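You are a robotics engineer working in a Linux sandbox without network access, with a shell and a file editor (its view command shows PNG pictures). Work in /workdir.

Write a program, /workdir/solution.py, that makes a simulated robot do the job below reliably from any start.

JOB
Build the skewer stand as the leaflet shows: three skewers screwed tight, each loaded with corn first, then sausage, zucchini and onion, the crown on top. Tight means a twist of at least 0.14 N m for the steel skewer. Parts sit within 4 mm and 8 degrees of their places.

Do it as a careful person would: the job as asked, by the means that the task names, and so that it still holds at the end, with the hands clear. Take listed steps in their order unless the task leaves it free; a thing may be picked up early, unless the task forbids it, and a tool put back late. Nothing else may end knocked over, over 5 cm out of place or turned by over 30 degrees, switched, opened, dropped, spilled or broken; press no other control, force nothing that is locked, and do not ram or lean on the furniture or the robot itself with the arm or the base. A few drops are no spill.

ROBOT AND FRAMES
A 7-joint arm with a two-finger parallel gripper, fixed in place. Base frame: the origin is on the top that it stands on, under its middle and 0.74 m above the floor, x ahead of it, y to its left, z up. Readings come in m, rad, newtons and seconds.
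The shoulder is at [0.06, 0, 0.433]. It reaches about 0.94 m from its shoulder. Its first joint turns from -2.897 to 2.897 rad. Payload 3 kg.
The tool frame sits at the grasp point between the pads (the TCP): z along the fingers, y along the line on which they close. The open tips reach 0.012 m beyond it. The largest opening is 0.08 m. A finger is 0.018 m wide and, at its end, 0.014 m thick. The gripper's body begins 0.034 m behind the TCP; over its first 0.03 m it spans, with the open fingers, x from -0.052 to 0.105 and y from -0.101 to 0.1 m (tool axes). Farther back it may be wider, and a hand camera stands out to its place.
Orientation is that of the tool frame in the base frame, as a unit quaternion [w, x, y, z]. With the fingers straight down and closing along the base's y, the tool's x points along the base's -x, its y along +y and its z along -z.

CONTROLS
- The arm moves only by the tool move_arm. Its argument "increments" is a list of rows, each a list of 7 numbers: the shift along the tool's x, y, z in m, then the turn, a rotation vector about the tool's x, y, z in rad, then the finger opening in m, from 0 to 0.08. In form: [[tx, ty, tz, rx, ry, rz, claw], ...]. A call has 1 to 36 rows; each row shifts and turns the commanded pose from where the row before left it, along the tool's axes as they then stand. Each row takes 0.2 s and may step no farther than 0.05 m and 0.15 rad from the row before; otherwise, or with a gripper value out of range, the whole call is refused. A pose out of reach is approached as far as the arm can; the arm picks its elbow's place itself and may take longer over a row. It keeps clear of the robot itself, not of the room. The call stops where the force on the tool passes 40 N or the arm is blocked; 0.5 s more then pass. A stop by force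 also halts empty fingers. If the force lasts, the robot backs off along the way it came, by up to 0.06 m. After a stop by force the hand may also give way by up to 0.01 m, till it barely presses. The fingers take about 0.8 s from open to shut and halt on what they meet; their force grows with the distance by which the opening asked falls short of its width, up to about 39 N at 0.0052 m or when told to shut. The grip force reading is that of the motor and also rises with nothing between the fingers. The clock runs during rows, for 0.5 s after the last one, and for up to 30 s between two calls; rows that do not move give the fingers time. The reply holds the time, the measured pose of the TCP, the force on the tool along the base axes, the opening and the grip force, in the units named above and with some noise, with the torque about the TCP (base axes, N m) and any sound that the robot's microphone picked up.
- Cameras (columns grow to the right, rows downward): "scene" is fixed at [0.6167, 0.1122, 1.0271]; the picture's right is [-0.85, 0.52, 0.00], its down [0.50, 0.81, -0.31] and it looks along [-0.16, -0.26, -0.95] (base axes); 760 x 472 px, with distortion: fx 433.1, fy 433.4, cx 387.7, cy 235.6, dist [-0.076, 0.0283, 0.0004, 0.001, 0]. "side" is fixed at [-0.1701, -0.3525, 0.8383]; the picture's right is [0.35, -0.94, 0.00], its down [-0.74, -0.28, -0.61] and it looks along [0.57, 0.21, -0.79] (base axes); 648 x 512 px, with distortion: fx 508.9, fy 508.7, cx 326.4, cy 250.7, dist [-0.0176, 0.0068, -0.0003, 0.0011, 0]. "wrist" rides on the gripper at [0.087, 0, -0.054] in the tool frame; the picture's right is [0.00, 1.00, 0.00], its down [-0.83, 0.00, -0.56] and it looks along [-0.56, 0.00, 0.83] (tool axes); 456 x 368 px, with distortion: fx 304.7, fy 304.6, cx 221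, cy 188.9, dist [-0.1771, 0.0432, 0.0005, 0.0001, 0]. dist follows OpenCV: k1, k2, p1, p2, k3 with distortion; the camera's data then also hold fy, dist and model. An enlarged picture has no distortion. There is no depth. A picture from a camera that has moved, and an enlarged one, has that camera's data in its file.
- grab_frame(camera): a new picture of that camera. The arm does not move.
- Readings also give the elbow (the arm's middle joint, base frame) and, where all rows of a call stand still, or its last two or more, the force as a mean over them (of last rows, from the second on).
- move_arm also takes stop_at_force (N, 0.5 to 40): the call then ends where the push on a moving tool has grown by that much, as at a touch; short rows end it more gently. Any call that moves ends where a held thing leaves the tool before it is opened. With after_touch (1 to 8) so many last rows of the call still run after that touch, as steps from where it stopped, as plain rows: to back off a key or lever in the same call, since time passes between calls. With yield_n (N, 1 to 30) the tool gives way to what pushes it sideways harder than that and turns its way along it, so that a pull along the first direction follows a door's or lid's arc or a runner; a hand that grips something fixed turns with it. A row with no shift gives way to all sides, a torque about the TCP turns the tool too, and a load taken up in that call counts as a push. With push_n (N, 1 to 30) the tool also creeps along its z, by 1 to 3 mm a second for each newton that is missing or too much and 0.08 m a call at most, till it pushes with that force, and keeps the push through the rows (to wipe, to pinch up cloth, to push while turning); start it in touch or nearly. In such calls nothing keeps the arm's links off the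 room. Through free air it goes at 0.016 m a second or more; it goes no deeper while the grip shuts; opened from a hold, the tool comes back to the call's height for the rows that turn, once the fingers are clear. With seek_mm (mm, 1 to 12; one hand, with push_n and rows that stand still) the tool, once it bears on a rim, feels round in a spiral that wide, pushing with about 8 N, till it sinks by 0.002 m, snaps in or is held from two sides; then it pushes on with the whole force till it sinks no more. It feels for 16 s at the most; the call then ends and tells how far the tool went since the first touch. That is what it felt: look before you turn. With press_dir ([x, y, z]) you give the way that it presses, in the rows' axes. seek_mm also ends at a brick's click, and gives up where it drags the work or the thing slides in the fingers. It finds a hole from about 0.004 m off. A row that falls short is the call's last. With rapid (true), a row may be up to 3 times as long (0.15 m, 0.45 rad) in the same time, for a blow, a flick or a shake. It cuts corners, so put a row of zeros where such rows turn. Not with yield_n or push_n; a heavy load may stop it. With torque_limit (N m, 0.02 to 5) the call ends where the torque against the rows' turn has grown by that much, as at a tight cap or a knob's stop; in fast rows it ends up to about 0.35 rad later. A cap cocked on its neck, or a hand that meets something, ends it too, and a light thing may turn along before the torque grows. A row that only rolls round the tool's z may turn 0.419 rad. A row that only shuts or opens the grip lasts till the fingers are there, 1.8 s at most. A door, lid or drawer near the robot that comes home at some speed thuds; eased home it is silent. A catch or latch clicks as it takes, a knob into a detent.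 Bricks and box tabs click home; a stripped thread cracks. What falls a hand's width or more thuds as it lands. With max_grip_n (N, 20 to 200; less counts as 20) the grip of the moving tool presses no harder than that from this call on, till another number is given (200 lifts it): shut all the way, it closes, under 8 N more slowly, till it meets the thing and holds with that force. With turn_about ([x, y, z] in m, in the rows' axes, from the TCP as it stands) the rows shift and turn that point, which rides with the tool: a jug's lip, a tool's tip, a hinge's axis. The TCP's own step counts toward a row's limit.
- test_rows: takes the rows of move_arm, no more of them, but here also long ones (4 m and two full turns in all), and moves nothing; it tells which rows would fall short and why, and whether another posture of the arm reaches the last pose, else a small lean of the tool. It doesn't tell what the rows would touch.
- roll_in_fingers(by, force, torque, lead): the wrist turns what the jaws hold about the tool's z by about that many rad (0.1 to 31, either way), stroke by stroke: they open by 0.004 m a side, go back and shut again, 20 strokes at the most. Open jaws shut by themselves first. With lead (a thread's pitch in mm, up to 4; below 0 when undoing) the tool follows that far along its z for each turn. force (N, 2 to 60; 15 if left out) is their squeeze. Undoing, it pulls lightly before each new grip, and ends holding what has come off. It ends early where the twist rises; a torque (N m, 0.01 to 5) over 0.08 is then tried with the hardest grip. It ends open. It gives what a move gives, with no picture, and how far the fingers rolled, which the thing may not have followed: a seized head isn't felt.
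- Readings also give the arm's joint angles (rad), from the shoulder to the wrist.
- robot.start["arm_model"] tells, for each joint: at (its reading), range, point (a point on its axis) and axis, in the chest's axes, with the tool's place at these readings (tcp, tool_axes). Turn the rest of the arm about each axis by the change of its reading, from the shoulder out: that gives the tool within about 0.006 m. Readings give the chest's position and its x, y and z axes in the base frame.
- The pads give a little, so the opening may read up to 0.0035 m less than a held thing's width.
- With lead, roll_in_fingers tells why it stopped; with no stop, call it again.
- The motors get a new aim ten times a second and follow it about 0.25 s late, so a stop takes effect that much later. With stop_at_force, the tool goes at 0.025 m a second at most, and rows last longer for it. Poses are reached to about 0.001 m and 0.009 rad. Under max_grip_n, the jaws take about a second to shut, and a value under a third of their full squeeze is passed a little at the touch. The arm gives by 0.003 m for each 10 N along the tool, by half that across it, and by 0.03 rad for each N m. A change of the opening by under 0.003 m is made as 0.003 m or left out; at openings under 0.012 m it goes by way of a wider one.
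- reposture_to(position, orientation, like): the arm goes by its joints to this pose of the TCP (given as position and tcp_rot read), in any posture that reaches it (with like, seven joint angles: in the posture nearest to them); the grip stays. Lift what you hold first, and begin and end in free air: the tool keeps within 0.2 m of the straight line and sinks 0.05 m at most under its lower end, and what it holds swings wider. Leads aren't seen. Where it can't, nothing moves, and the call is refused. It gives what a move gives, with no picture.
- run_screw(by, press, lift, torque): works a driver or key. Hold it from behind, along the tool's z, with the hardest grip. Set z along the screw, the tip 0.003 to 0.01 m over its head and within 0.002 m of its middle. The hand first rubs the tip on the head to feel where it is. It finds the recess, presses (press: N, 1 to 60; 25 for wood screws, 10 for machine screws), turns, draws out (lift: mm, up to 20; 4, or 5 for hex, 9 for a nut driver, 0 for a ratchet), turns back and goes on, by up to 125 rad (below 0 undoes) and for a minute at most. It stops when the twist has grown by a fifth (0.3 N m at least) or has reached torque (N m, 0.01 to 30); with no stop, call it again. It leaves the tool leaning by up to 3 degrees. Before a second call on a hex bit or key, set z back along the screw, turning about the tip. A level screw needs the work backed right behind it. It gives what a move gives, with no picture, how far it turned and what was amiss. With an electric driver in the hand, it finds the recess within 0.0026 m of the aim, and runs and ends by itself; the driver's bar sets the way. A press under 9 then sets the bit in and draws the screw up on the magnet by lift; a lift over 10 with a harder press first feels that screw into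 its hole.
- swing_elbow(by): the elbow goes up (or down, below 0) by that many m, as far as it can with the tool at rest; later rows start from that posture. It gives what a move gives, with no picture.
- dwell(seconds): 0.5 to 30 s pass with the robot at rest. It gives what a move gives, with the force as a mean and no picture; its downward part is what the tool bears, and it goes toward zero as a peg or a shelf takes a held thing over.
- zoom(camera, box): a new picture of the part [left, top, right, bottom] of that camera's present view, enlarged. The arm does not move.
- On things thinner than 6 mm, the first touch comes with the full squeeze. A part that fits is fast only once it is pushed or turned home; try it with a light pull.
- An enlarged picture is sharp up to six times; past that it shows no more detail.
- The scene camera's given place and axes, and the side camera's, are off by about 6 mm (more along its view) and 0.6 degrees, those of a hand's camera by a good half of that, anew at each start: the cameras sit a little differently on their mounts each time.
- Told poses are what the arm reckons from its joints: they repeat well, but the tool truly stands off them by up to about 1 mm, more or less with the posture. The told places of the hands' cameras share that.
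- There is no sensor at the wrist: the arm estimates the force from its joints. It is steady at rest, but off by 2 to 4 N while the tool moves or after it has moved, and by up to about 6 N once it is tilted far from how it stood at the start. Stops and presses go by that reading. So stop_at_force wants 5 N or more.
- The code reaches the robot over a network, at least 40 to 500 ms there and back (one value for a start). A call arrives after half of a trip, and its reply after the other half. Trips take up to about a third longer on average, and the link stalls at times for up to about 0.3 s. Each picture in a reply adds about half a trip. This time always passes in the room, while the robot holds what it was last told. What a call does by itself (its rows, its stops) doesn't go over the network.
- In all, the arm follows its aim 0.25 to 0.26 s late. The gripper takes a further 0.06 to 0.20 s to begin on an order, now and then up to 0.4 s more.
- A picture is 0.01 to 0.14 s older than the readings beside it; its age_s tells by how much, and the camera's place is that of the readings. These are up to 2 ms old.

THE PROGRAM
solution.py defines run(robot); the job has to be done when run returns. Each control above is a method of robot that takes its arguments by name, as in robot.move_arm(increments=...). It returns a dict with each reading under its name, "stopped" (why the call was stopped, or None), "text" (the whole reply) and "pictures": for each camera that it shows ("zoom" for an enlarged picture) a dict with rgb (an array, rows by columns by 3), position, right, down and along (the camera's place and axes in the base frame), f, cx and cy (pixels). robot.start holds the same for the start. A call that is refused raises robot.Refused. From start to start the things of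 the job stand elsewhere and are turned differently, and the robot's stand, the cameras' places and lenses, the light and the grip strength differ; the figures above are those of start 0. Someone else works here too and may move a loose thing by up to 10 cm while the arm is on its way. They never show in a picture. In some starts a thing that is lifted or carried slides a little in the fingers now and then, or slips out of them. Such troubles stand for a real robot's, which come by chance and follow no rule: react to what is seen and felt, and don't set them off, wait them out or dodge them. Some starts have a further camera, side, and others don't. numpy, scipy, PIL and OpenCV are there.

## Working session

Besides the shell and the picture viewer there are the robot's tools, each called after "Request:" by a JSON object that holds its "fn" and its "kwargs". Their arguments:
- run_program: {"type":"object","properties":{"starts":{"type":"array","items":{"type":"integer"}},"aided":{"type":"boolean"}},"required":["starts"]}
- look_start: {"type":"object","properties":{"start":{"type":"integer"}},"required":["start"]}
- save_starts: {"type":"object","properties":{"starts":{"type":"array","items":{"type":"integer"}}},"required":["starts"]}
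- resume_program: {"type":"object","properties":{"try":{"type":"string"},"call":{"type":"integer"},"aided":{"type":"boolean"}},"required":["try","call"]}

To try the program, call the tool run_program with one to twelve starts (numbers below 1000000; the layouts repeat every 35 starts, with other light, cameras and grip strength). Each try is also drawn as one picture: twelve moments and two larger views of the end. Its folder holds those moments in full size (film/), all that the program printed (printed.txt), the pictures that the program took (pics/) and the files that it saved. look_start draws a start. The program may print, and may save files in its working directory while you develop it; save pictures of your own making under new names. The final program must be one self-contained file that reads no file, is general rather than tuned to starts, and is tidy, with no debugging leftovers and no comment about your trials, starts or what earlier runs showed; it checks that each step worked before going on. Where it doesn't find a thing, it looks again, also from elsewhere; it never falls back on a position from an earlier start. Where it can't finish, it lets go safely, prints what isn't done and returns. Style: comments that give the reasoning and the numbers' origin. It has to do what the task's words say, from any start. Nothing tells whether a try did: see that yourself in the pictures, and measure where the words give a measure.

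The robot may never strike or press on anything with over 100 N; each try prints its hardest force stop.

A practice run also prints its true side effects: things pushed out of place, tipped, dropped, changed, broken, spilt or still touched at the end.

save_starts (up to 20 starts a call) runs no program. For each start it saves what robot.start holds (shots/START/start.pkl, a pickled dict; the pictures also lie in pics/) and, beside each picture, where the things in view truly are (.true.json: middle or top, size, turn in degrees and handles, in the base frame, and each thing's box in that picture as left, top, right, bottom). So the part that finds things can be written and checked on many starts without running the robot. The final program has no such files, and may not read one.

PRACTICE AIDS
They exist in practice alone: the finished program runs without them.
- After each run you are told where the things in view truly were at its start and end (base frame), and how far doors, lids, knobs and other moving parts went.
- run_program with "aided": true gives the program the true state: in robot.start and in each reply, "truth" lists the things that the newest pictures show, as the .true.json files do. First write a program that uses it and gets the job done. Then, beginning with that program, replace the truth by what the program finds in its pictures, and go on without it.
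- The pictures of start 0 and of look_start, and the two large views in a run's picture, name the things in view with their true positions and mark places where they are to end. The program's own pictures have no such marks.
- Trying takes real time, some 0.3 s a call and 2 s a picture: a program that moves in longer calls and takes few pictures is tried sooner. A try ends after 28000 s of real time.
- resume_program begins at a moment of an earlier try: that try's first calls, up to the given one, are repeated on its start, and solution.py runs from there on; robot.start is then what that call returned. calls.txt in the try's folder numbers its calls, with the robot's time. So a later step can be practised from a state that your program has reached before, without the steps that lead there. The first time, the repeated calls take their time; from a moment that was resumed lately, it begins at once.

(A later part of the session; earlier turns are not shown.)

View /workdir/pics/v.png

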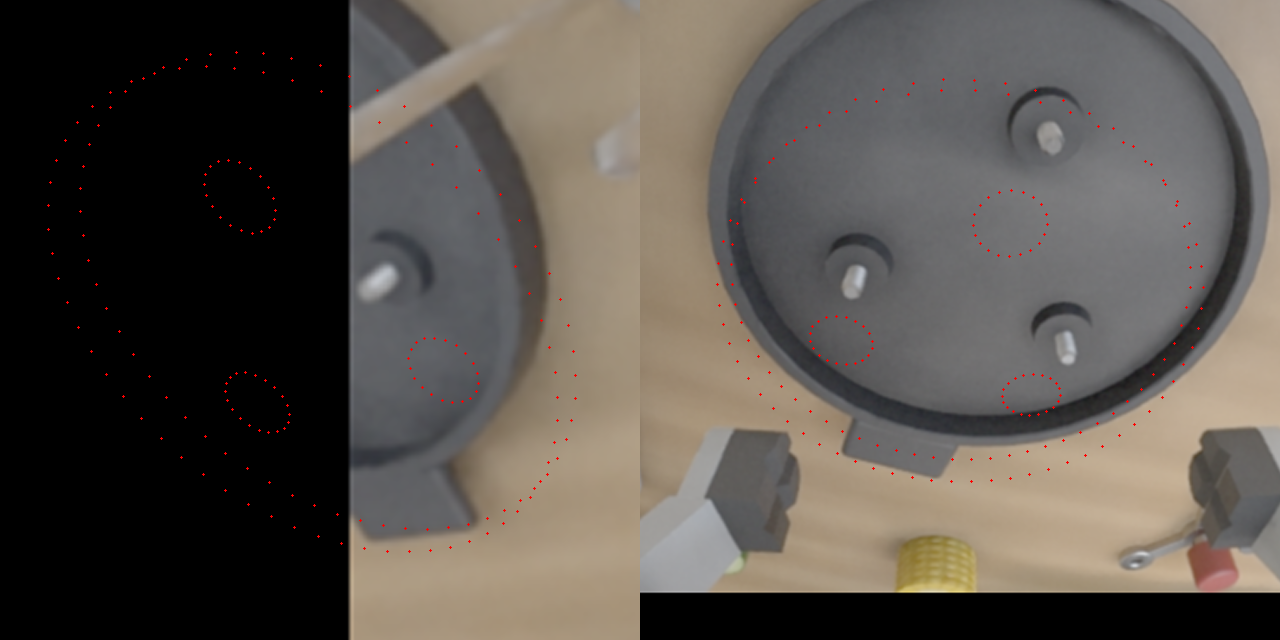

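```bash
cd /workdir && wc -l src/*.py && cat src/j_hand.py
```

```text
   104 src/a_base.py
    48 src/b_sizes.py
    96 src/c_view.py
   191 src/d_fit.py
   192 src/e_spot.py
   246 src/f_world.py
    80 src/f_xroom.py
   139 src/g_arm.py
   453 src/h_plan.py
   300 src/i_scout.py
   240 src/j_hand.py
   193 src/k_job.py
  2282 total


# ------------------------------------------------------------------------------------- handling parts

FOOD_GRIP, FULL_GRIP = 20, 200  # N; the gentlest that the robot offers, and no limit
# A hole leaves 0.001 of play. Where a part catches on a rim, it is tried again on two rings round the
# aim (tool axes). The camera is least sure along x, so that comes first.
PECKS = [np.zeros(3), *circle(0.0011, 0, 6)[[0, 3, 1, 4, 2, 5]],
         *circle(0.0022, 0, 10)[[0, 5, 1, 6, 9, 4, 2, 7, 8, 3]]]


def squared(kind, frame):
    """A part's pose in tool axes once the flat pads have closed on it."""
    height, axis = GRIPS[kind].height, unit(frame[:3, 2] * [1, 0, 1])
    turn = pose(turn=np.cross(frame[:3, 2], axis)) @ frame
    return pose(place(frame, height * UP) * [1, 0, 1] - height * axis, turn[:3, :3])


class Handler(Scout):
    """Takes parts, watches them in the fingers, and lets them go."""

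    def __init__(self, robot):
        super().__init__(robot)
        self.in_sight = None  # the held part's pose as the camera measured it last

    def first_in_reach(self, plans, what):
        for plan in plans[:4]:
            route = self.route_to(plan.path[-1])
            if route.gap > LEAST and self.arm.reaches([*route.path, *plan.path[::-1]]):
                return plan
        raise Setback(f"there is no way to {what}")

    def in_vain(self, part, plan, why):
        """Note a failed try, so that the next goes for another part or comes from another side."""
        part.misses += 1
        self.layout.bumps.append(plan.path[0])
        return Setback(f"the {part.kind} {why}")

    def come_over(self, goal, opening):
        """Travel to where the empty hand is to go down. There, a wound arm would swing its forearm aside."""
        self.arm.opening = opening
        self.travel(goal)
        if self.arm.winding > 1.2:
            self.unwind()
            self.travel(goal)

    def reach_down(self, plans, what):
        """Put the open fingers round something, by the best of these plans. Returns that one."""
        plan = self.first_in_reach(plans, f"grip {what}")
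        self.come_over(plan.path[-1], plan.opening)
        self.way_out = plan.path
        self.move(plan.path[::-1], stop_at_force=TOUCH + 2)  # a long way, on which the reading wanders more
        return plan

    def close_in(self, part, planner):
        """Bring the open fingers to just before a part, looking on the way. Returns the plan.

        One view cannot tell a slice that is propped up from one that lies flat a little farther off,
        so the earlier views count too when the hand has to come anew.
        """
        views, part.seen_from = [], np.inf  # the first look outweighs all that were taken in passing
        for _ in range(4):
            plan, planned = self.first_in_reach(planner(), f"reach the {part.kind}"), part.pose
            self.come_over(plan.path[-1], WIDE_OPEN)
            views.append(self.look())
            self.notice(views[-1])
            self.watch_pan(views[-1])
            if part not in self.layout.loose or part.belief < SURE:
                raise self.in_vain(part, plan, "is not where it was")
            self.locate(part, views[-3:])
            plan, planned = self.layout.adapted(plan, planned, part), part.pose
            if plan is None:
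                continue
            self.way_out, self.arm.opening = plan.path, plan.opening
            self.move(plan.path[:1:-1], rest=2)
            views.append(self.look())
            if not self.locate(part, views[-3:]):
                raise self.in_vain(part, plan, "does not look as it should")
            plan = self.layout.adapted(plan, planned, part)
            if plan is not None:
                self.way_out = plan.path
                return plan
            self.withdraw()
        raise Setback(f"the {part.kind} cannot be approached")

    def make_room(self, part):
        """Pull a slice to a better place, if it lies where the hand would hardly get round it."""
        plans = [] if part.misses else self.layout.plan_take(part, self.arm.tool)
        if any(plan.gap > ENOUGH / 2 for plan in plans):
            return
        pull = self.layout.best_pull(part, self.arm.tool)
        if pull is None:
            return
        plan = self.close_in(part, lambda: self.layout.plan_drag(part, pull, self.arm.tool))
        self.move([shifted(plan.path[0], 0.005 * UP)], stop_at_force=TOUCH)
        self.arm.sink(0.009, gently=0.009)
        self.move(self.arm.tool @ plan.work[1:], push_n=TOUCH, stop_at_force=3 * TOUCH)
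        part.pose, part.seen_from = shifted(part.pose, pull), np.inf
        self.way_out = descents(self.arm.tool[None], 0.1)[0]
        self.withdraw()

    def take(self, part, puts=None):
        """Pick up an upright part; puts is as for Planner.plan_take."""
        if part.kind in FOODS:
            self.make_room(part)
        plan = self.close_in(part, lambda: self.layout.plan_take(part, self.arm.tool, puts))
        if not self.arm.follow(list(plan.path[1::-1]), stop_at_force=TOUCH):
            raise self.in_vain(part, plan, "lies where the hand meets something")
        self.grasp(Part(part.kind, squared(part.kind, inverse(self.arm.tool) @ part.pose)))
        self.in_sight = self.measure_held(self.look(), self.held.pose, 0.002).pose
        if not self.gripping():
            self.let_go()
            raise self.in_vain(part, plan, "is not between the fingers")
        self.layout.loose.remove(part)
        self.withdraw()

    def grasp(self, held):
        self.arm.grip(0.0, max_grip_n=FOOD_GRIP if held.kind in FOODS else FULL_GRIP)
        self.held = held

    def gripping(self):
        """Whether the opening fits the held part; by the robot's description the pads give by 0.0035."""
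        return -0.004 < self.arm.reading["opening"] - GRIPS[self.held.kind].width < 0.003

    def measure_held(self, view, guess, reach):
        """The held part's pose in tool axes. A skewer shows only a circle, so only where its foot is."""
        doubt = np.array([0.5, 0.5, 0.5, 12, 12, 12]) * reach
        doubt[{"skewer": 2, "crown": 6}.get(self.held.kind, 5):] = 0
        found = fit(SHAPES[self.held.kind], view.tool @ guess, [view], doubt, reach)
        return found._replace(pose=inverse(view.tool) @ found.pose)

    def check_grip(self, view):
        """Compare the held part with how it looked when it was gripped, and follow it if it has slid."""
        kind = self.held.kind
        if not self.gripping():
            raise Setback(f"the {kind} has slipped")
        now = likelier(*(self.measure_held(view, self.in_sight, reach) for reach in (0.002, 0.008)))
        ring = circle(0.015, top_of(kind), 8)
        before, after = (view.pixels(place(view.tool @ frame, ring)) for frame in (self.in_sight, now.pose))
        pixel = np.linalg.norm(place(view.tool, now.pose[:3, 3]) - view.eye) / view.focal[0]
        slide = np.linalg.norm(after - before, axis=1).mean() * pixel
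        if now.support < (0.48 if kind in FOODS else 0.3) or slide > 0.002:  # steel shows few edges
            raise Setback(f"the {kind} has slid in the fingers")
        if slide > 0.0007:  # less is within the error of the measurement
            self.held.pose = squared(kind, now.pose @ inverse(self.in_sight) @ self.held.pose)
            self.in_sight = now.pose

    def let_go(self):
        self.arm.grip(min(GRIPS[self.held.kind].width + RELEASE, WIDE_OPEN))
        self.held = None

    def set_down(self):
        """Stand the held part on a free, level place. It is in doubt till it is seen there."""
        held, layout, plans = self.held, self.layout, []
        entry = HOVER - inverse(held.pose)[2, 3]
        turns = headings(12)[:4] if held.kind == "crown" else [pose()]
        for where in layout.free_places(held.kind, self.arm.tool[:3, 3])[:60:2]:
            for turn in turns:
                plans += layout.plan_put(held, pose(where) @ turn, entry, self.arm.tool)
            if any(plan.gap > ENOUGH for plan in plans):
                break
        plan = self.first_in_reach(best_first(plans), f"set the {held.kind} down")
        self.travel(plan.path[-1])
        self.way_out = plan.path
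        # It may have slid in the fingers, so the last 0.02, and 0.008 beyond, are felt out.
        if self.arm.sink(entry - 0.012):
            self.arm.sink(0.028, gently=0.028)
        layout.loose.append(Part(held.kind, layout.room.flat(self.arm.tool @ held.pose), 0.9 * SURE))
        self.let_go()
        self.withdraw()

    def stand_up(self, fallen):
        """Pick up a part that has fallen over, or into the pan, and stand it on the table."""
        self.layout.loose = [part for part in self.layout.loose if apart(part.spot, fallen.spot) > 0.03]
        plan = self.reach_down(self.layout.plan_pick_up(fallen, self.arm.tool), f"the fallen {fallen.kind}")
        if fallen.kind == "skewer" and tilt(fallen.pose) > 0.35:
            # The camera tells a rod's height only to 0.005, so the fingertips feel their way down past it.
            depth = apart(place(inverse(fallen.pose), self.arm.tool[:3, 3]), (0, 0)) + 0.004
            if not self.arm.sink(depth, gently=depth):
                self.move([shifted(self.arm.tool, 0.001 * UP)])
        self.grasp(Part(fallen.kind, plan.work))
        if not self.gripping():
            self.mirages.append(fallen.spot)
            raise Setback(f"the fallen {fallen.kind} is not between the fingers")
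        self.move([shifted(self.arm.tool, (STUD_TOP - SEATED) * UP)])  # it may have landed on a stud
        self.withdraw()
        self.set_down()

    def find(self, kind, count, first=()):
        """Search till so many loose parts of a kind stand ready; one that is down may take two moves."""
        for _ in range(3):
            self.arm.opening = WIDE_OPEN
            fallen = self.search_fallen(kind, count, first)
            if fallen is None:
                return
            self.stand_up(fallen)
            first = ()

    def lower_onto(self, plan, deep_enough):
        """Line the held part up by eye and lower it along a plan, till its underside is deep enough."""
        on_pan = inverse(self.layout.pan) @ plan.path[0] @ self.held.pose
        bottom, top = plan.path[[0, -1], 2, 3]
        self.travel(plan.path[-1])
        self.way_out = descents(plan.path[:1], max(top, HOVER) - bottom)[0]
        for aside in PECKS:
            view = self.look()
            self.check_grip(view)
            self.locate_pan(view)
            goal = self.layout.pan @ on_pan @ inverse(self.held.pose)
            goal = shifted(goal, goal[:3, :3] @ aside * [1, 1, 0])
            self.arm.steer(self.held.spot, place(goal, self.held.spot))
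            self.arm.sink(self.arm.tool[2, 3] - goal[2, 3], gently=2.5 * ABOVE)
            if self.gripping() and place(self.arm.tool, self.held.spot)[2] < deep_enough:
                return
            # It caught. Come down to the next look as to the first, so that the joints' play is the same.
            self.move([shifted(goal, (top - bottom + over) * UP) for over in (0.003, 0)], rest=1)
        raise Setback(f"the {self.held.kind} does not go on")

    def get_free(self):
        """Open the fingers unless they hold a loose part, and get the hand up."""
        if self.held and not self.gripping():
            self.let_go()
        elif not self.held and self.arm.reading["grip_force"] > 5:
            self.arm.grip(min(self.arm.reading["opening"] + RELEASE, WIDE_OPEN))
        self.withdraw()

    def recover(self):
        """After a setback: get the hand up and empty, and find out where things are now."""
        held, below = self.held, self.arm.tool[:3, 3] * [1, 1, 0]
        self.get_free()
        if not self.surveyed:
            return
        if not held:
            self.notice(self.look())
        elif not self.held:  # it has slipped out
            self.find(held.kind, self.layout.missing(held.kind), [below])
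        self.unwind()
        self.follow_pan()
        if self.held:
            self.set_down()
```

```bash
cd /workdir && cat src/h_plan.py
```

```text
# ------------------------------------------------------------------------------------------- planning

NEEDED = {"skewer": 3, **{kind: 3 for kind in FOODS}, "crown": 1}
SEATED, THREAD_START = 0.014, 0.017  # underside of a skewer that is screwed home, or only set on
TIPS = SEATED + SKEWER_LENGTH
LEVELS = dict(zip(NEEDED, np.cumsum([SEATED, FOOT_HEIGHT, *(food.height for food in FOODS.values())])))
HOVER = 0.21  # with the TCP this high, the fingers pass 0.028 over the tips
NEAR = 0.045  # the last look is taken this far before a grip, with the part just clear of the fingers
ABOVE = 0.008  # a held part is lined up this far over what it goes on
RELEASE = 0.012  # the fingers open this much wider than a part to let it go
ENOUGH, LEAST = 0.012, 0.002  # a gap that covers all errors of a plan, and the least that is tried
ROOMY = 0.025  # the gap to keep in travelling, where the arm cuts corners
REGRIP = 0.008  # what it costs, weighed as lost gap, to set a part down and take it anew
SURE = 0.6  # belief in a part: one close look at a real one gives about this, a false one far less

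# Height of the TCP over a part's underside, and the width held there. Round a slice the fingertips
# stay 0.004 over the table; a skewer's tip stays 0.014 short of the hand's body.
Grip = namedtuple("Grip", "height width")
GRIPS = {"skewer": Grip(0.136, 2 * ROD_RADIUS), "crown": Grip(0.025, 2 * KNOB_RADIUS),
         **{kind: Grip(0.016, 2 * food.radius) for kind, food in FOODS.items()}}

# A plan's path runs from its goal back up. Its work is the turn, pull or pose that goes with it.
Plan = namedtuple("Plan", "merit gap path opening work", defaults=[None])
Route = namedtuple("Route", "gap path")


def headings(count):
    """So many even turns about the vertical."""
    return np.array([pose(turn=k * TURN / count * UP) for k in range(count)])


YAWS, THIRDS = headings(48), headings(3)


class Part:
    """A part and its pose: in the base frame, or in tool axes while it is held."""

    def __init__(self, kind, frame, belief=1.0):
        self.kind, self.pose, self.belief = kind, frame, belief
        self.seen_from = np.inf  # the distance of the look that gave the pose
        self.misses = 0  # how often the hand has come for it in vain

    @property
    def spot(self):
        return self.pose[:3, 3]


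def grip_at(height, pitch):
    """The hand on a part's axis, in that part's axes; with a pitch above 0 it leans away from its camera."""
    return pose(height * UP) @ FINGERS_DOWN @ pose(turn=(0, pitch, 0))


def backed(tools, directions, distance):
    result = np.array(tools)
    result[..., :3, 3] += directions * distance
    return result


def ways_out(tools, aside=None):
    """Paths from these poses up to HOVER: along the fingers, straight up, outward, or aside.

    The third pose of each path is NEAR from the first.
    """
    along, up = -tools[:, :3, 2], np.broadcast_to(UP, (len(tools), 3))
    outward = unit(UP + unit((tools[:, :3, 3] - SHOULDER) * [1, 1, 0]))
    ways = [(along, along), (along, up), (up, up), (along, outward)]
    if aside is not None:
        ways.append((unit(aside + 0.5 * up), unit(aside + 3 * up)))
    paths = []
    for first, then in ways:
        near = backed(tools, first, NEAR)
        top = backed(near, then, (HOVER - near[:, 2, 3:]).clip(0) / then[:, 2:])
        stops = [tools + (near - tools) * share for share in (0, 0.5, 1)]
        paths.append(np.stack(stops + [near + (top - near) * share for share in (0.25, 0.5, 0.75, 1)], 1))
    return np.concatenate(paths)


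def descents(tools, drop):
    """Upright paths of this length, from these poses up."""
    return np.stack([backed(tools, UP, rise) for rise in np.linspace(0, drop, 2 + int(drop / 0.03))], 1)


def turn_between(tools, other):
    return Rotation.from_matrix(tools[:, :3, :3] @ other[:3, :3].T).magnitude()


def best_first(plans):
    return sorted((plan for plan in plans if plan.gap > LEAST), key=lambda plan: -plan.merit)


def best_merit(plans):
    return max((plan.merit for plan in plans), default=-1)


class Layout:
    """What is known to be where, and how much room that leaves the arm."""

    def __init__(self, room, pan=None, loose=()):
        self.room, self.pan, self.loose = room, pan, list(loose)
        self.order = (0, 1, 2)  # the studs in the order of work, in thirds of a turn from the far one
        self.stacks = [[], [], []]  # the kinds on each stud, bottom first; the crown counts to the last
        self.bumps = []  # tool poses at which the arm met something that no plan foresaw

    def stud(self, index, height=0.0):
        return self.pan @ pose(STUD_CIRCLE * level(np.pi + self.order[index] * TURN / 3) + height * UP)

    def home(self, kind, index):
        """Where a part belongs on the stand."""
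        if kind == "crown":
            return self.pan @ pose(LEVELS[kind] * UP, np.pi * UP)
        return self.stud(index, LEVELS[kind])

    def built(self, without=None):
        """The parts on the stand, but for those on the stud of that number."""
        return [Part(kind, self.home(kind, index))
                for index, stack in enumerate(self.stacks) if index != without for kind in stack]

    def missing(self, kind):
        return NEEDED[kind] - sum(stack.count(kind) for stack in self.stacks)

    def likely(self):
        """The loose parts that are sure, and as many doubtful ones as are still missing."""
        parts = []
        for kind in filter(self.missing, NEEDED):
            known = sorted((part for part in self.loose if part.kind == kind), key=lambda part: -part.belief)
            parts += [part for rank, part in enumerate(known)
                      if rank < self.missing(kind) or part.belief >= SURE]
        return parts

    def points(self, without=None):
        """Points on everything but one loose part, or but what is on the stud of that number."""
        parts = self.likely()
        if isinstance(without, Part):  # whatever else is thought to be in its very place is a mistake
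            parts = [part for part in parts if apart(part.spot, without.spot) > 0.02]
        if self.pan is not None:
            parts += [Part("pan", self.pan), *self.built(without)]
        return np.vstack([np.zeros((0, 3)), *(place(part.pose, part_points(part.kind)) for part in parts)])

    def gaps(self, paths, opening, held=None, without=None, joints=True):
        """The least gap along each path; -1 where the table or, if asked, the joints forbid it."""
        hand = hand_boxes(opening)
        free = self.room.above_table(paths[:, 0], hand)
        if joints:
            free &= Posture(paths.reshape(-1, 4, 4)).possible().reshape(paths.shape[:2]).all(1)
        gaps, points = np.where(free, AMPLE, -1.0), self.points(without)
        boxes = hand + (part_boxes(held.kind, held.pose) if held else [])
        for tools in (paths[:, :1], paths[:, 1:]):  # most paths fail at their goal already
            live = gaps > 0
            if tools[live].size:
                least = self.room.clearance(tools[live].reshape(-1, 4, 4), boxes, points)
                gaps[live] = np.minimum(gaps[live], least.reshape(live.sum(), -1).min(1))
        return gaps

    def merits(self, paths, gaps):
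        """How good paths are. A gap counts in full up to ENOUGH; all else is weighed as lost gap."""
        goals, arm = paths[:, 0], Posture(paths[:, 0])
        merit = np.minimum(gaps, ENOUGH) + 0.1 * gaps
        # Near the ends of the joints' ranges, a small correction may be out of reach.
        merit -= 0.003 * ramp(abs(wrap(arm.twist - TWIST_MIDDLE)), TWIST_PLAY - 0.5, TWIST_PLAY)
        merit -= 0.006 * (ramp(arm.span, 0.69, arm.STRETCHED) + ramp(arm.span, 0.26, 0.22))
        # A folded arm, or a wrist that is nearly straight, makes the elbow swing far aside.
        merit -= 0.003 * ramp(arm.span, 0.34, 0.22) + 0.003 * ramp(arm.wrist_bend, 0.6, 0.0)
        for bump in self.bumps:
            near = ramp(apart(goals[:, :3, 3], bump[:3, 3]), 0.1, 0.05)
            merit -= 0.01 * near * ramp(turn_between(goals, bump), 0.8, 0)
        return merit

    def ranked(self, paths, opening, cost, like, without=None):
        """The best plans for these paths. Between equals, little turning from the pose like wins."""
        gaps = self.gaps(paths, opening, without=without)
        merit = self.merits(paths, gaps) - cost - 0.0003 * turn_between(paths[:, 0], like)
        return [Plan(merit[k], gaps[k], paths[k], opening) for k in np.argsort(-merit)[:6]]

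    def route(self, start, goal, opening, held=None):
        """Poses from one place over the table to another: the lowest arc with room to spare.

        Where need be, the hand goes by way of radii at which the arm is neither folded nor stretched,
        or upright and well within the last joint's range.
        """
        def gaps(poses, joints):
            return self.gaps(np.array(poses)[:, None], opening, held, joints=joints)

        hang = GRIPS[held.kind].height if held else 0.012
        ends, best = gaps([start, goal], joints=False), Route(-np.inf, None)
        for height, (inner, outer), (twist, lean) in product(
                (TIPS + hang + 0.025, 0.29, 0.35, 0.43), ((0, 1), (0.36, 0.6), (0.38, 0.42)),
                ((np.pi, np.pi), (TWIST_PLAY - 0.2, 0))):
            low = Polar(-np.pi, inner, height, TWIST_MIDDLE - twist, -lean, -lean)
            high = Polar(np.pi, outer, 1, TWIST_MIDDLE + twist, lean, lean)
            first, second = (from_polar(*np.clip(polar(end), low, high)) for end in (start, goal))
            away, onward = arc(start, first), arc(first, second) + arc(second, goal)
            # Wherever the hand is, it must get away: at first it need only get no nearer to anything.
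            gap = min(gaps(away, joints=False).min() + max(0, 2 * LEAST - ends[0]),
                      gaps(onward, joints=True).min())
            if gap > best.gap + 0.001:
                best = Route(gap, away + onward)
            if gap >= max(min(ROOMY, *(ends - 0.001)), 2 * LEAST):
                break
        return best

    def vantage(self, point, used):
        """A pose from which the camera sees a place: near, squarely, steeply, and away from the eyes used."""
        tools = np.array([
            from_polar(bearing(point) + aside, radius, height, twist, lean_y=lean)
            for aside, radius, height, twist, lean in product(
                (-0.3, 0, 0.3), (0.33, 0.42, 0.51, 0.6, 0.68), (0.24, 0.31), TURN / 4 * np.arange(-1, 3),
                (0, 0.3, 0.55))])
        tools = tools[Posture(tools).wrist_bend > 0.3]  # through a straight wrist the forearm may roll over
        eyes, axes = tools[:, :3] @ (*EYE, 1), tools[:, :3, :3] @ EYE_AXIS
        sight = unit(point - eyes)
        cost = np.linalg.norm(point - eyes, axis=1)
        cost += 0.8 * (1 - dot(sight, axes)[:, 0]) + 0.6 * (1 + sight[:, 2])
        cost += sum(0.2 * ramp(np.linalg.norm(eyes - eye, axis=1), 0.15, 0.0) for eye in used)
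        gaps = self.gaps(tools[:, None], WIDE_OPEN)
        good = (k for k in np.argsort(cost) if gaps[k] > ROOMY and self.room.in_line(eyes[k], point))
        return next((tools[k] for k in good), None)

    def free_places(self, kind, near):
        """Level places in easy reach, the roomiest and nearest first. Steel shows only on wood."""
        places = np.array([one for one in square(SHOULDER, 0.6, 0.03, 0.0).reshape(-1, 3)
                           if 0.36 < apart(one, SHOULDER) < 0.56 and self.room.on_table(one, 0.1)])
        beyond = self.room.past_board(places)
        places[beyond < 0, 2] = BOARD_HEIGHT
        space = np.min([cKDTree(self.points()[:, :2]).query(places[:, :2])[0],
                        self.room.distance(places) - 0.06,
                        (abs(beyond) if kind in FOODS else beyond) + 0.01,
                        apart(places, self.pan[:3, 3]) - 2 * PAN_RADIUS], 0)  # the hand's room for the feet
        return places[np.argsort(0.05 * apart(places, near) - np.minimum(space, 0.08))]


class Planner(Layout):
    """The ways to do each piece of work in a layout. Lists of plans come best first."""

    def plan_take(self, part, like, puts=None):
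        """Ways to grip a part; puts gives the ways to put on a part that is held so.

        The hand leans only as far as it must: for reach, or to clear a wall or the robot. A slice at
        the very end of the reach is taken a little high and short of its middle.
        """
        height, width = GRIPS[part.kind]
        opening, found = min(width + 0.018, WIDE_OPEN), []
        # On the skewers the fingers must stand between the crown's arms: the camera over one, or opposite.
        turns, yaws = (headings(6)[:2], THIRDS) if part.kind == "crown" else ([pose()], YAWS)
        offsets = [(0, 0), (0, 0.004), (0.004, 0.004)] if part.kind in FOODS else [(0, 0)]
        for lean in (0, 0.15, 0.3, 0.45, 0.6, 0.75):
            if best_merit(found) > ENOUGH + 0.001 - 0.008 * lean:
                break
            for turn, pitch, (short, high) in product(turns, {lean, -min(lean, 0.45)}, offsets):
                rise = 0 if part.kind == "skewer" else max(high, 0.006 * np.sin(lean))
                grip = turn @ pose((short, 0, 0)) @ grip_at(height + rise, pitch)
                cost = 0.008 * lean + 0.5 * (short + high)
                if puts:
                    cost += np.clip(ENOUGH - best_merit(puts(Part(part.kind, inverse(grip)))), 0, REGRIP)
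                found += self.ranked(ways_out(part.pose @ yaws @ grip), opening, cost, like, part)
        return best_first(found)

    def adapted(self, plan, planned, part):
        """A plan to take a part, moved to the part's newest pose; None if it is no longer good there."""
        middle = GRIPS[part.kind].height * UP
        if part.kind == "crown":
            turn = rotation_vector(part.pose @ inverse(planned))
        else:  # it is round, so only its axis counts
            turn = np.cross(planned[:3, 2], part.pose[:3, 2])
        if np.linalg.norm(turn) > 0.1 or apart(part.spot, planned[:3, 3]) > 0.02:
            return None
        path = pose(place(part.pose, middle), turn) @ pose(-place(planned, middle)) @ plan.path
        gap = self.gaps(path[None], plan.opening, without=part)[0]
        return plan._replace(gap=gap, path=path) if gap > max(LEAST, min(plan.gap, ENOUGH) - 0.004) else None

    def plan_pick_up(self, part, like):
        """Ways to grip a fallen part; their work is its pose in the hand for setting it down.

        Low over the table the hand can lean by 0.45 towards its camera and by 0.7 away. What is left
        of a slice's tilt then, up to 0.75, is less than the 0.88 at which it would fall back on its
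        rim. A skewer is held higher up, where the hand can lean all the way, yet as near to its heavy
        foot as may be. Where no such grip has room, any other will do to lay it down in the open first.
        """
        opening, found = GRIPS[part.kind].width + 2 * RELEASE, []
        hand, rod = hand_boxes(opening), line((0, 0, 0), SKEWER_LENGTH * UP, 0.004)
        heights = [top_of(part.kind) / 2] if part.kind in FOODS else (0.05, 0.075, 0.1, 0.13)
        for height, pitch in product(heights, np.linspace(-2.4, 2.4, 33)):
            grip = grip_at(height, pitch)
            grips = part.pose @ YAWS @ grip
            grips = grips[grips[:, 2, 2] < -0.7]  # the fingers within 45 degrees of straight down
            pokes = part.kind == "skewer" and narrowed(np.ones(1), rod, grip[None], hand) < 0.006
            if pokes or not len(grips):
                continue
            later = grip_at(0.02, np.clip(pitch, -0.45, 0.7)) if part.kind in FOODS else grip
            stands = abs(pitch) < 1.85 and self.room.above_table(later[None], hand)[0]
            cost = 0.008 * tilt(inverse(later) @ grip) + 0.002 * abs(pitch) + REGRIP * (not stands)
            cost += 0.05 * height * np.sin(tilt(part.pose))  # the lever of its weight
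            for rise in (0.002, 0.005, 0.008, 0.011, 0.014):
                paths = ways_out(backed(grips, UP, rise))
                # A rod lies so low that both fingertips must get down to the table, so level jaws win.
                rolled = (abs(paths[:, 0, 2, 1]) - 0.1).clip(0) * (part.kind == "skewer")
                for plan in self.ranked(paths, opening, cost + 0.2 * rise + 0.1 * rolled, like, part):
                    as_it_lies = inverse(plan.path[0]) @ pose(plan.path[0, :3, 3] * [1, 1, 0])
                    found.append(plan._replace(work=inverse(later) if stands else as_it_lies))
        return best_first(found)

    def best_pull(self, part, like):
        """Of the shifts along the table that a slice can be given, the one that makes it easiest to grip."""
        others = cKDTree(self.points(part))

        def way_is_free(pull):
            rims = np.vstack([circle(FOODS[part.kind].radius, 0.005, 16, part.spot + share * pull)
                              for share in (0.4, 0.7, 1)])
            gap = min(others.query(rims)[0].min(), self.room.distance(rims).min())
            return np.ptp(self.room.headroom(rims)) < 0.001 and gap > 0.008

        def ease(pull):
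            moved, after = Part(part.kind, shifted(part.pose, pull)), copy(self)
            after.loose = [moved if other is part else other for other in self.loose]
            return best_merit(after.plan_take(moved, like)) - 0.03 * np.linalg.norm(pull)

        inward = level(bearing(part.spot) + np.radians(np.arange(90, 271, 22.5)))
        pulls = list(filter(way_is_free, (length * way for length in (0.03, 0.06, 0.09) for way in inward)))
        gains = np.array([ease(pull) for pull in pulls]) - ease(np.zeros(3))
        worthwhile = (pulls[k] for k in np.argsort(-gains) if gains[k] > 0.003)
        return next((pull for pull in worthwhile if self.plan_drag(part, pull, like)), None)

    def plan_drag(self, part, pull, like):
        """Ways to pull a slice out of a nook with the corner of one fingertip in its hole.

        The other finger leads, so the hand's wide body stays 0.04 farther out than for a grip. Rolled
        by 0.1 the corner dips by over 0.001, and the leading finger clears the board. A plan's work is
        the stroke, in the axes of the tool at its start.
        """
        found, yaws, hole = [], headings(144), (top_of(part.kind) - 0.001) * UP
        for side, roll, pitch in product((-1, 1), (0.1, 0.2), (-0.3, -0.2, -0.14, 0.14, 0.2, 0.3)):
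            to_tcp = pose((-np.copysign(0.009, pitch), side * WIDE_OPEN / 2, 0.012))
            hand = pose(turn=(0, pitch, 0)) @ to_tcp @ FINGERS_DOWN
            shares = np.linspace(0, 1, 7)
            rolls = -side * np.interp(shares, (0, 1 / 3), (roll, 0.1))
            strokes = np.stack([shifted(part.pose, share * pull) @ yaws @ pose(hole, (rolled, 0, 0)) @ hand
                                for share, rolled in zip(shares, rolls)], 1)
            strokes = strokes[side * strokes[:, -1, :3, 1] @ unit(pull) > 0.5]
            whole = np.concatenate([strokes, descents(strokes[:, -1], 0.1)], 1)
            gaps = self.gaps(whole.reshape(-1, 1, 4, 4), WIDE_OPEN, without=part)
            gaps = gaps.reshape(len(whole), -1).min(1)
            for k in (k for k in np.argsort(-gaps)[:12] if gaps[k] > LEAST):
                cost = 0.008 * (roll + abs(abs(pitch) - 0.2)) + max(ENOUGH - gaps[k], 0)
                plans = self.ranked(ways_out(strokes[k, :1], unit(pull)), WIDE_OPEN, cost, like, part)
                found += [plan._replace(work=inverse(strokes[k, 0]) @ strokes[k]) for plan in plans]
        return best_first(found)

    def plan_put(self, held, goal, entry, like, without=None):
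        """Ways to lower a held part straight down to a goal, from just over the height entry."""
        tools = goal @ (THIRDS if held.kind == "crown" else YAWS) @ inverse(held.pose)
        paths = descents(tools, entry + ABOVE - goal[2, 3])
        # With the camera over the stand, the stacks would hide the pan's outline.
        inward = unit((self.pan - goal)[:3, 3] * [1, 1, 0]) * (held.kind != "crown")
        cost = 0.002 * (tools[:, :3, 0] @ inward).clip(0)
        return best_first(self.ranked(paths, GRIPS[held.kind].width + RELEASE, cost, like, without))

    def plan_load(self, held, index, like):
        """Ways to thread a slice on a skewer, till the tip is 0.01 short of the hand's body.

        The crown is brought right down, unless the hand has to lean too far for that.
        """
        if held.kind == "crown":
            home = self.home("crown", index)
            return (self.plan_put(held, home, TIPS, like)
                    or self.plan_put(held, shifted(home, 0.015 * UP), TIPS, like))
        depth = 0.024 + inverse(held.pose)[2, 3]
        return self.plan_put(held, self.stud(index, TIPS - depth), TIPS, like, index)

    def plan_turn(self, index, grip, drop, opening, sweeps):
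        """Ways to come down by drop to a grip (in a stud's axes) and turn clockwise about the stud.

        There is one for each of the sweeps (in steps of YAWS); a longer one wins if it has room.
        """
        paths = descents(self.stud(index) @ YAWS[::-1] @ grip, drop)
        gaps = self.gaps(paths, opening, without=index)
        merits, found = self.merits(paths, gaps), []
        for sweep in sweeps:
            gap, merit = (np.min([np.roll(values, -k) for k in range(sweep + 1)], 0)
                          for values in (gaps, merits))
            first, angle = merit.argmax(), sweep * TURN / len(YAWS)
            found.append(Plan(merit[first] + 0.003 * np.log(angle), gap[first], paths[first], opening, angle))
        return found

    def plan_strokes(self, index, held=None):
        """Ways to spin a skewer down by its rod, 60 to 270 degrees a stroke: one that is held, or set on."""
        if not held:
            height = GRIPS["skewer"].height
            grips = [grip_at(height, pitch) for pitch in (0, 0.3, 0.45, 0.6)]
            drop = HOVER - height - THREAD_START
        elif tilt(held.pose) > np.pi - 0.65:
            grips, drop = [inverse(held.pose)], STUD_TOP + ABOVE - THREAD_START
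        else:
            return []  # the fingers would hide its foot from the camera
        return best_first(plan for grip in grips for plan in self.plan_turn(
            index, pose(THREAD_START * UP) @ grip, drop, 0.02, range(8, 37, 4)))

    def plan_tighten(self, index):
        """Ways to grip a skewer's foot with the fingertips and turn it by 45 degrees.

        The hand leans by 37 degrees, so that the rod passes 0.007 in front of its body, and rolls by
        7 degrees, so that it passes 0.003 beside the camera's stalk. The deeper the pads reach down
        the foot, the better they hold; the tips stay 0.004 over the pan's floor. Rolled to the first
        side they hold a little better, and half the sweep is a last resort.
        """
        found = []
        for (side, side_cost), (sweep, sweep_cost) in product(((1, 0), (-1, 0.003)), ((6, 0), (3, ENOUGH))):
            rod = unit(np.array([0.75, 0.15 * side, -1]))  # in tool axes
            turn, _ = Rotation.align_vectors([UP, (1, 0, 0)], [rod, (1, 0, 0)], weights=[np.inf, 1])
            grip = pose((-0.004, 0, 0.031), turn.as_matrix())
            plan, = self.plan_turn(index, grip, HOVER - STUD_TOP, 0.04, [sweep])
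            found.append(plan._replace(merit=plan.merit - side_cost - sweep_cost))
        return best_first(found)

    def best_order(self, pan):
        """The merit of the hardest foot to tighten, and the order of the bare studs that makes it best.

        The skewers before stand in the way, and so may the loose ones; those nearest go on first.
        """
        done, parts = NEEDED["skewer"] - self.missing("skewer"), self.likely()
        skewers = sorted((part for part in parts if part.kind == "skewer"),
                         key=lambda part: apart(part.spot, pan[:3, 3]))

        def merit(order, index):
            then = Planner(self.room, pan, [part for part in parts if part not in skewers[:index + 1 - done]])
            then.order, then.stacks = order, [["skewer"]] * index
            return best_merit(then.plan_tighten(index))

        merits = {order: min(merit(order, index) for index in range(done, 3))
                  for order in permutations(range(3)) if order[:done] == self.order[:done]}
        best = max(merits, key=merits.get)
        return merits[best], best

    def plan_draw(self, like):
        """Ways to draw the pan 0.03 away from the leaflet by a bare stud, if that helps with the feet."""
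        now, _ = self.best_order(self.pan)
        if now > ENOUGH - 0.004:
            return []
        others = Layout(self.room, None, self.loose)
        height = STUD_TOP + 0.004  # the fingertips stay 0.003 over the pan's floor
        grips = np.concatenate([self.stud(index, height) @ YAWS @ FINGERS_DOWN for index in range(3)])
        paths = descents(grips, HOVER - height)
        for pull in 0.03 * level(heading(self.room.corner[:3, 0]) + np.radians([0, 45, -45])):
            pan = shifted(self.pan, pull)
            body = place(pan, part_points("pan"))
            gap = min(cKDTree(others.points()).query(body)[0].min(), self.room.past_board(body).min())
            if gap > 0.005 and self.best_order(pan)[0] > now + 0.003:
                free = others.gaps(backed(paths, pull, 1), 0.02) > ENOUGH
                # A stud beside the line of the pull would turn the pan.
                lever = abs(np.cross(grips[free, :3, 3] - self.pan[:3, 3], unit(pull))[:, 2])
                plans = others.ranked(paths[free], 0.02, 0.1 * lever, like) if free.any() else []
                return best_first(plan._replace(work=pull) for plan in plans)
        return []
```

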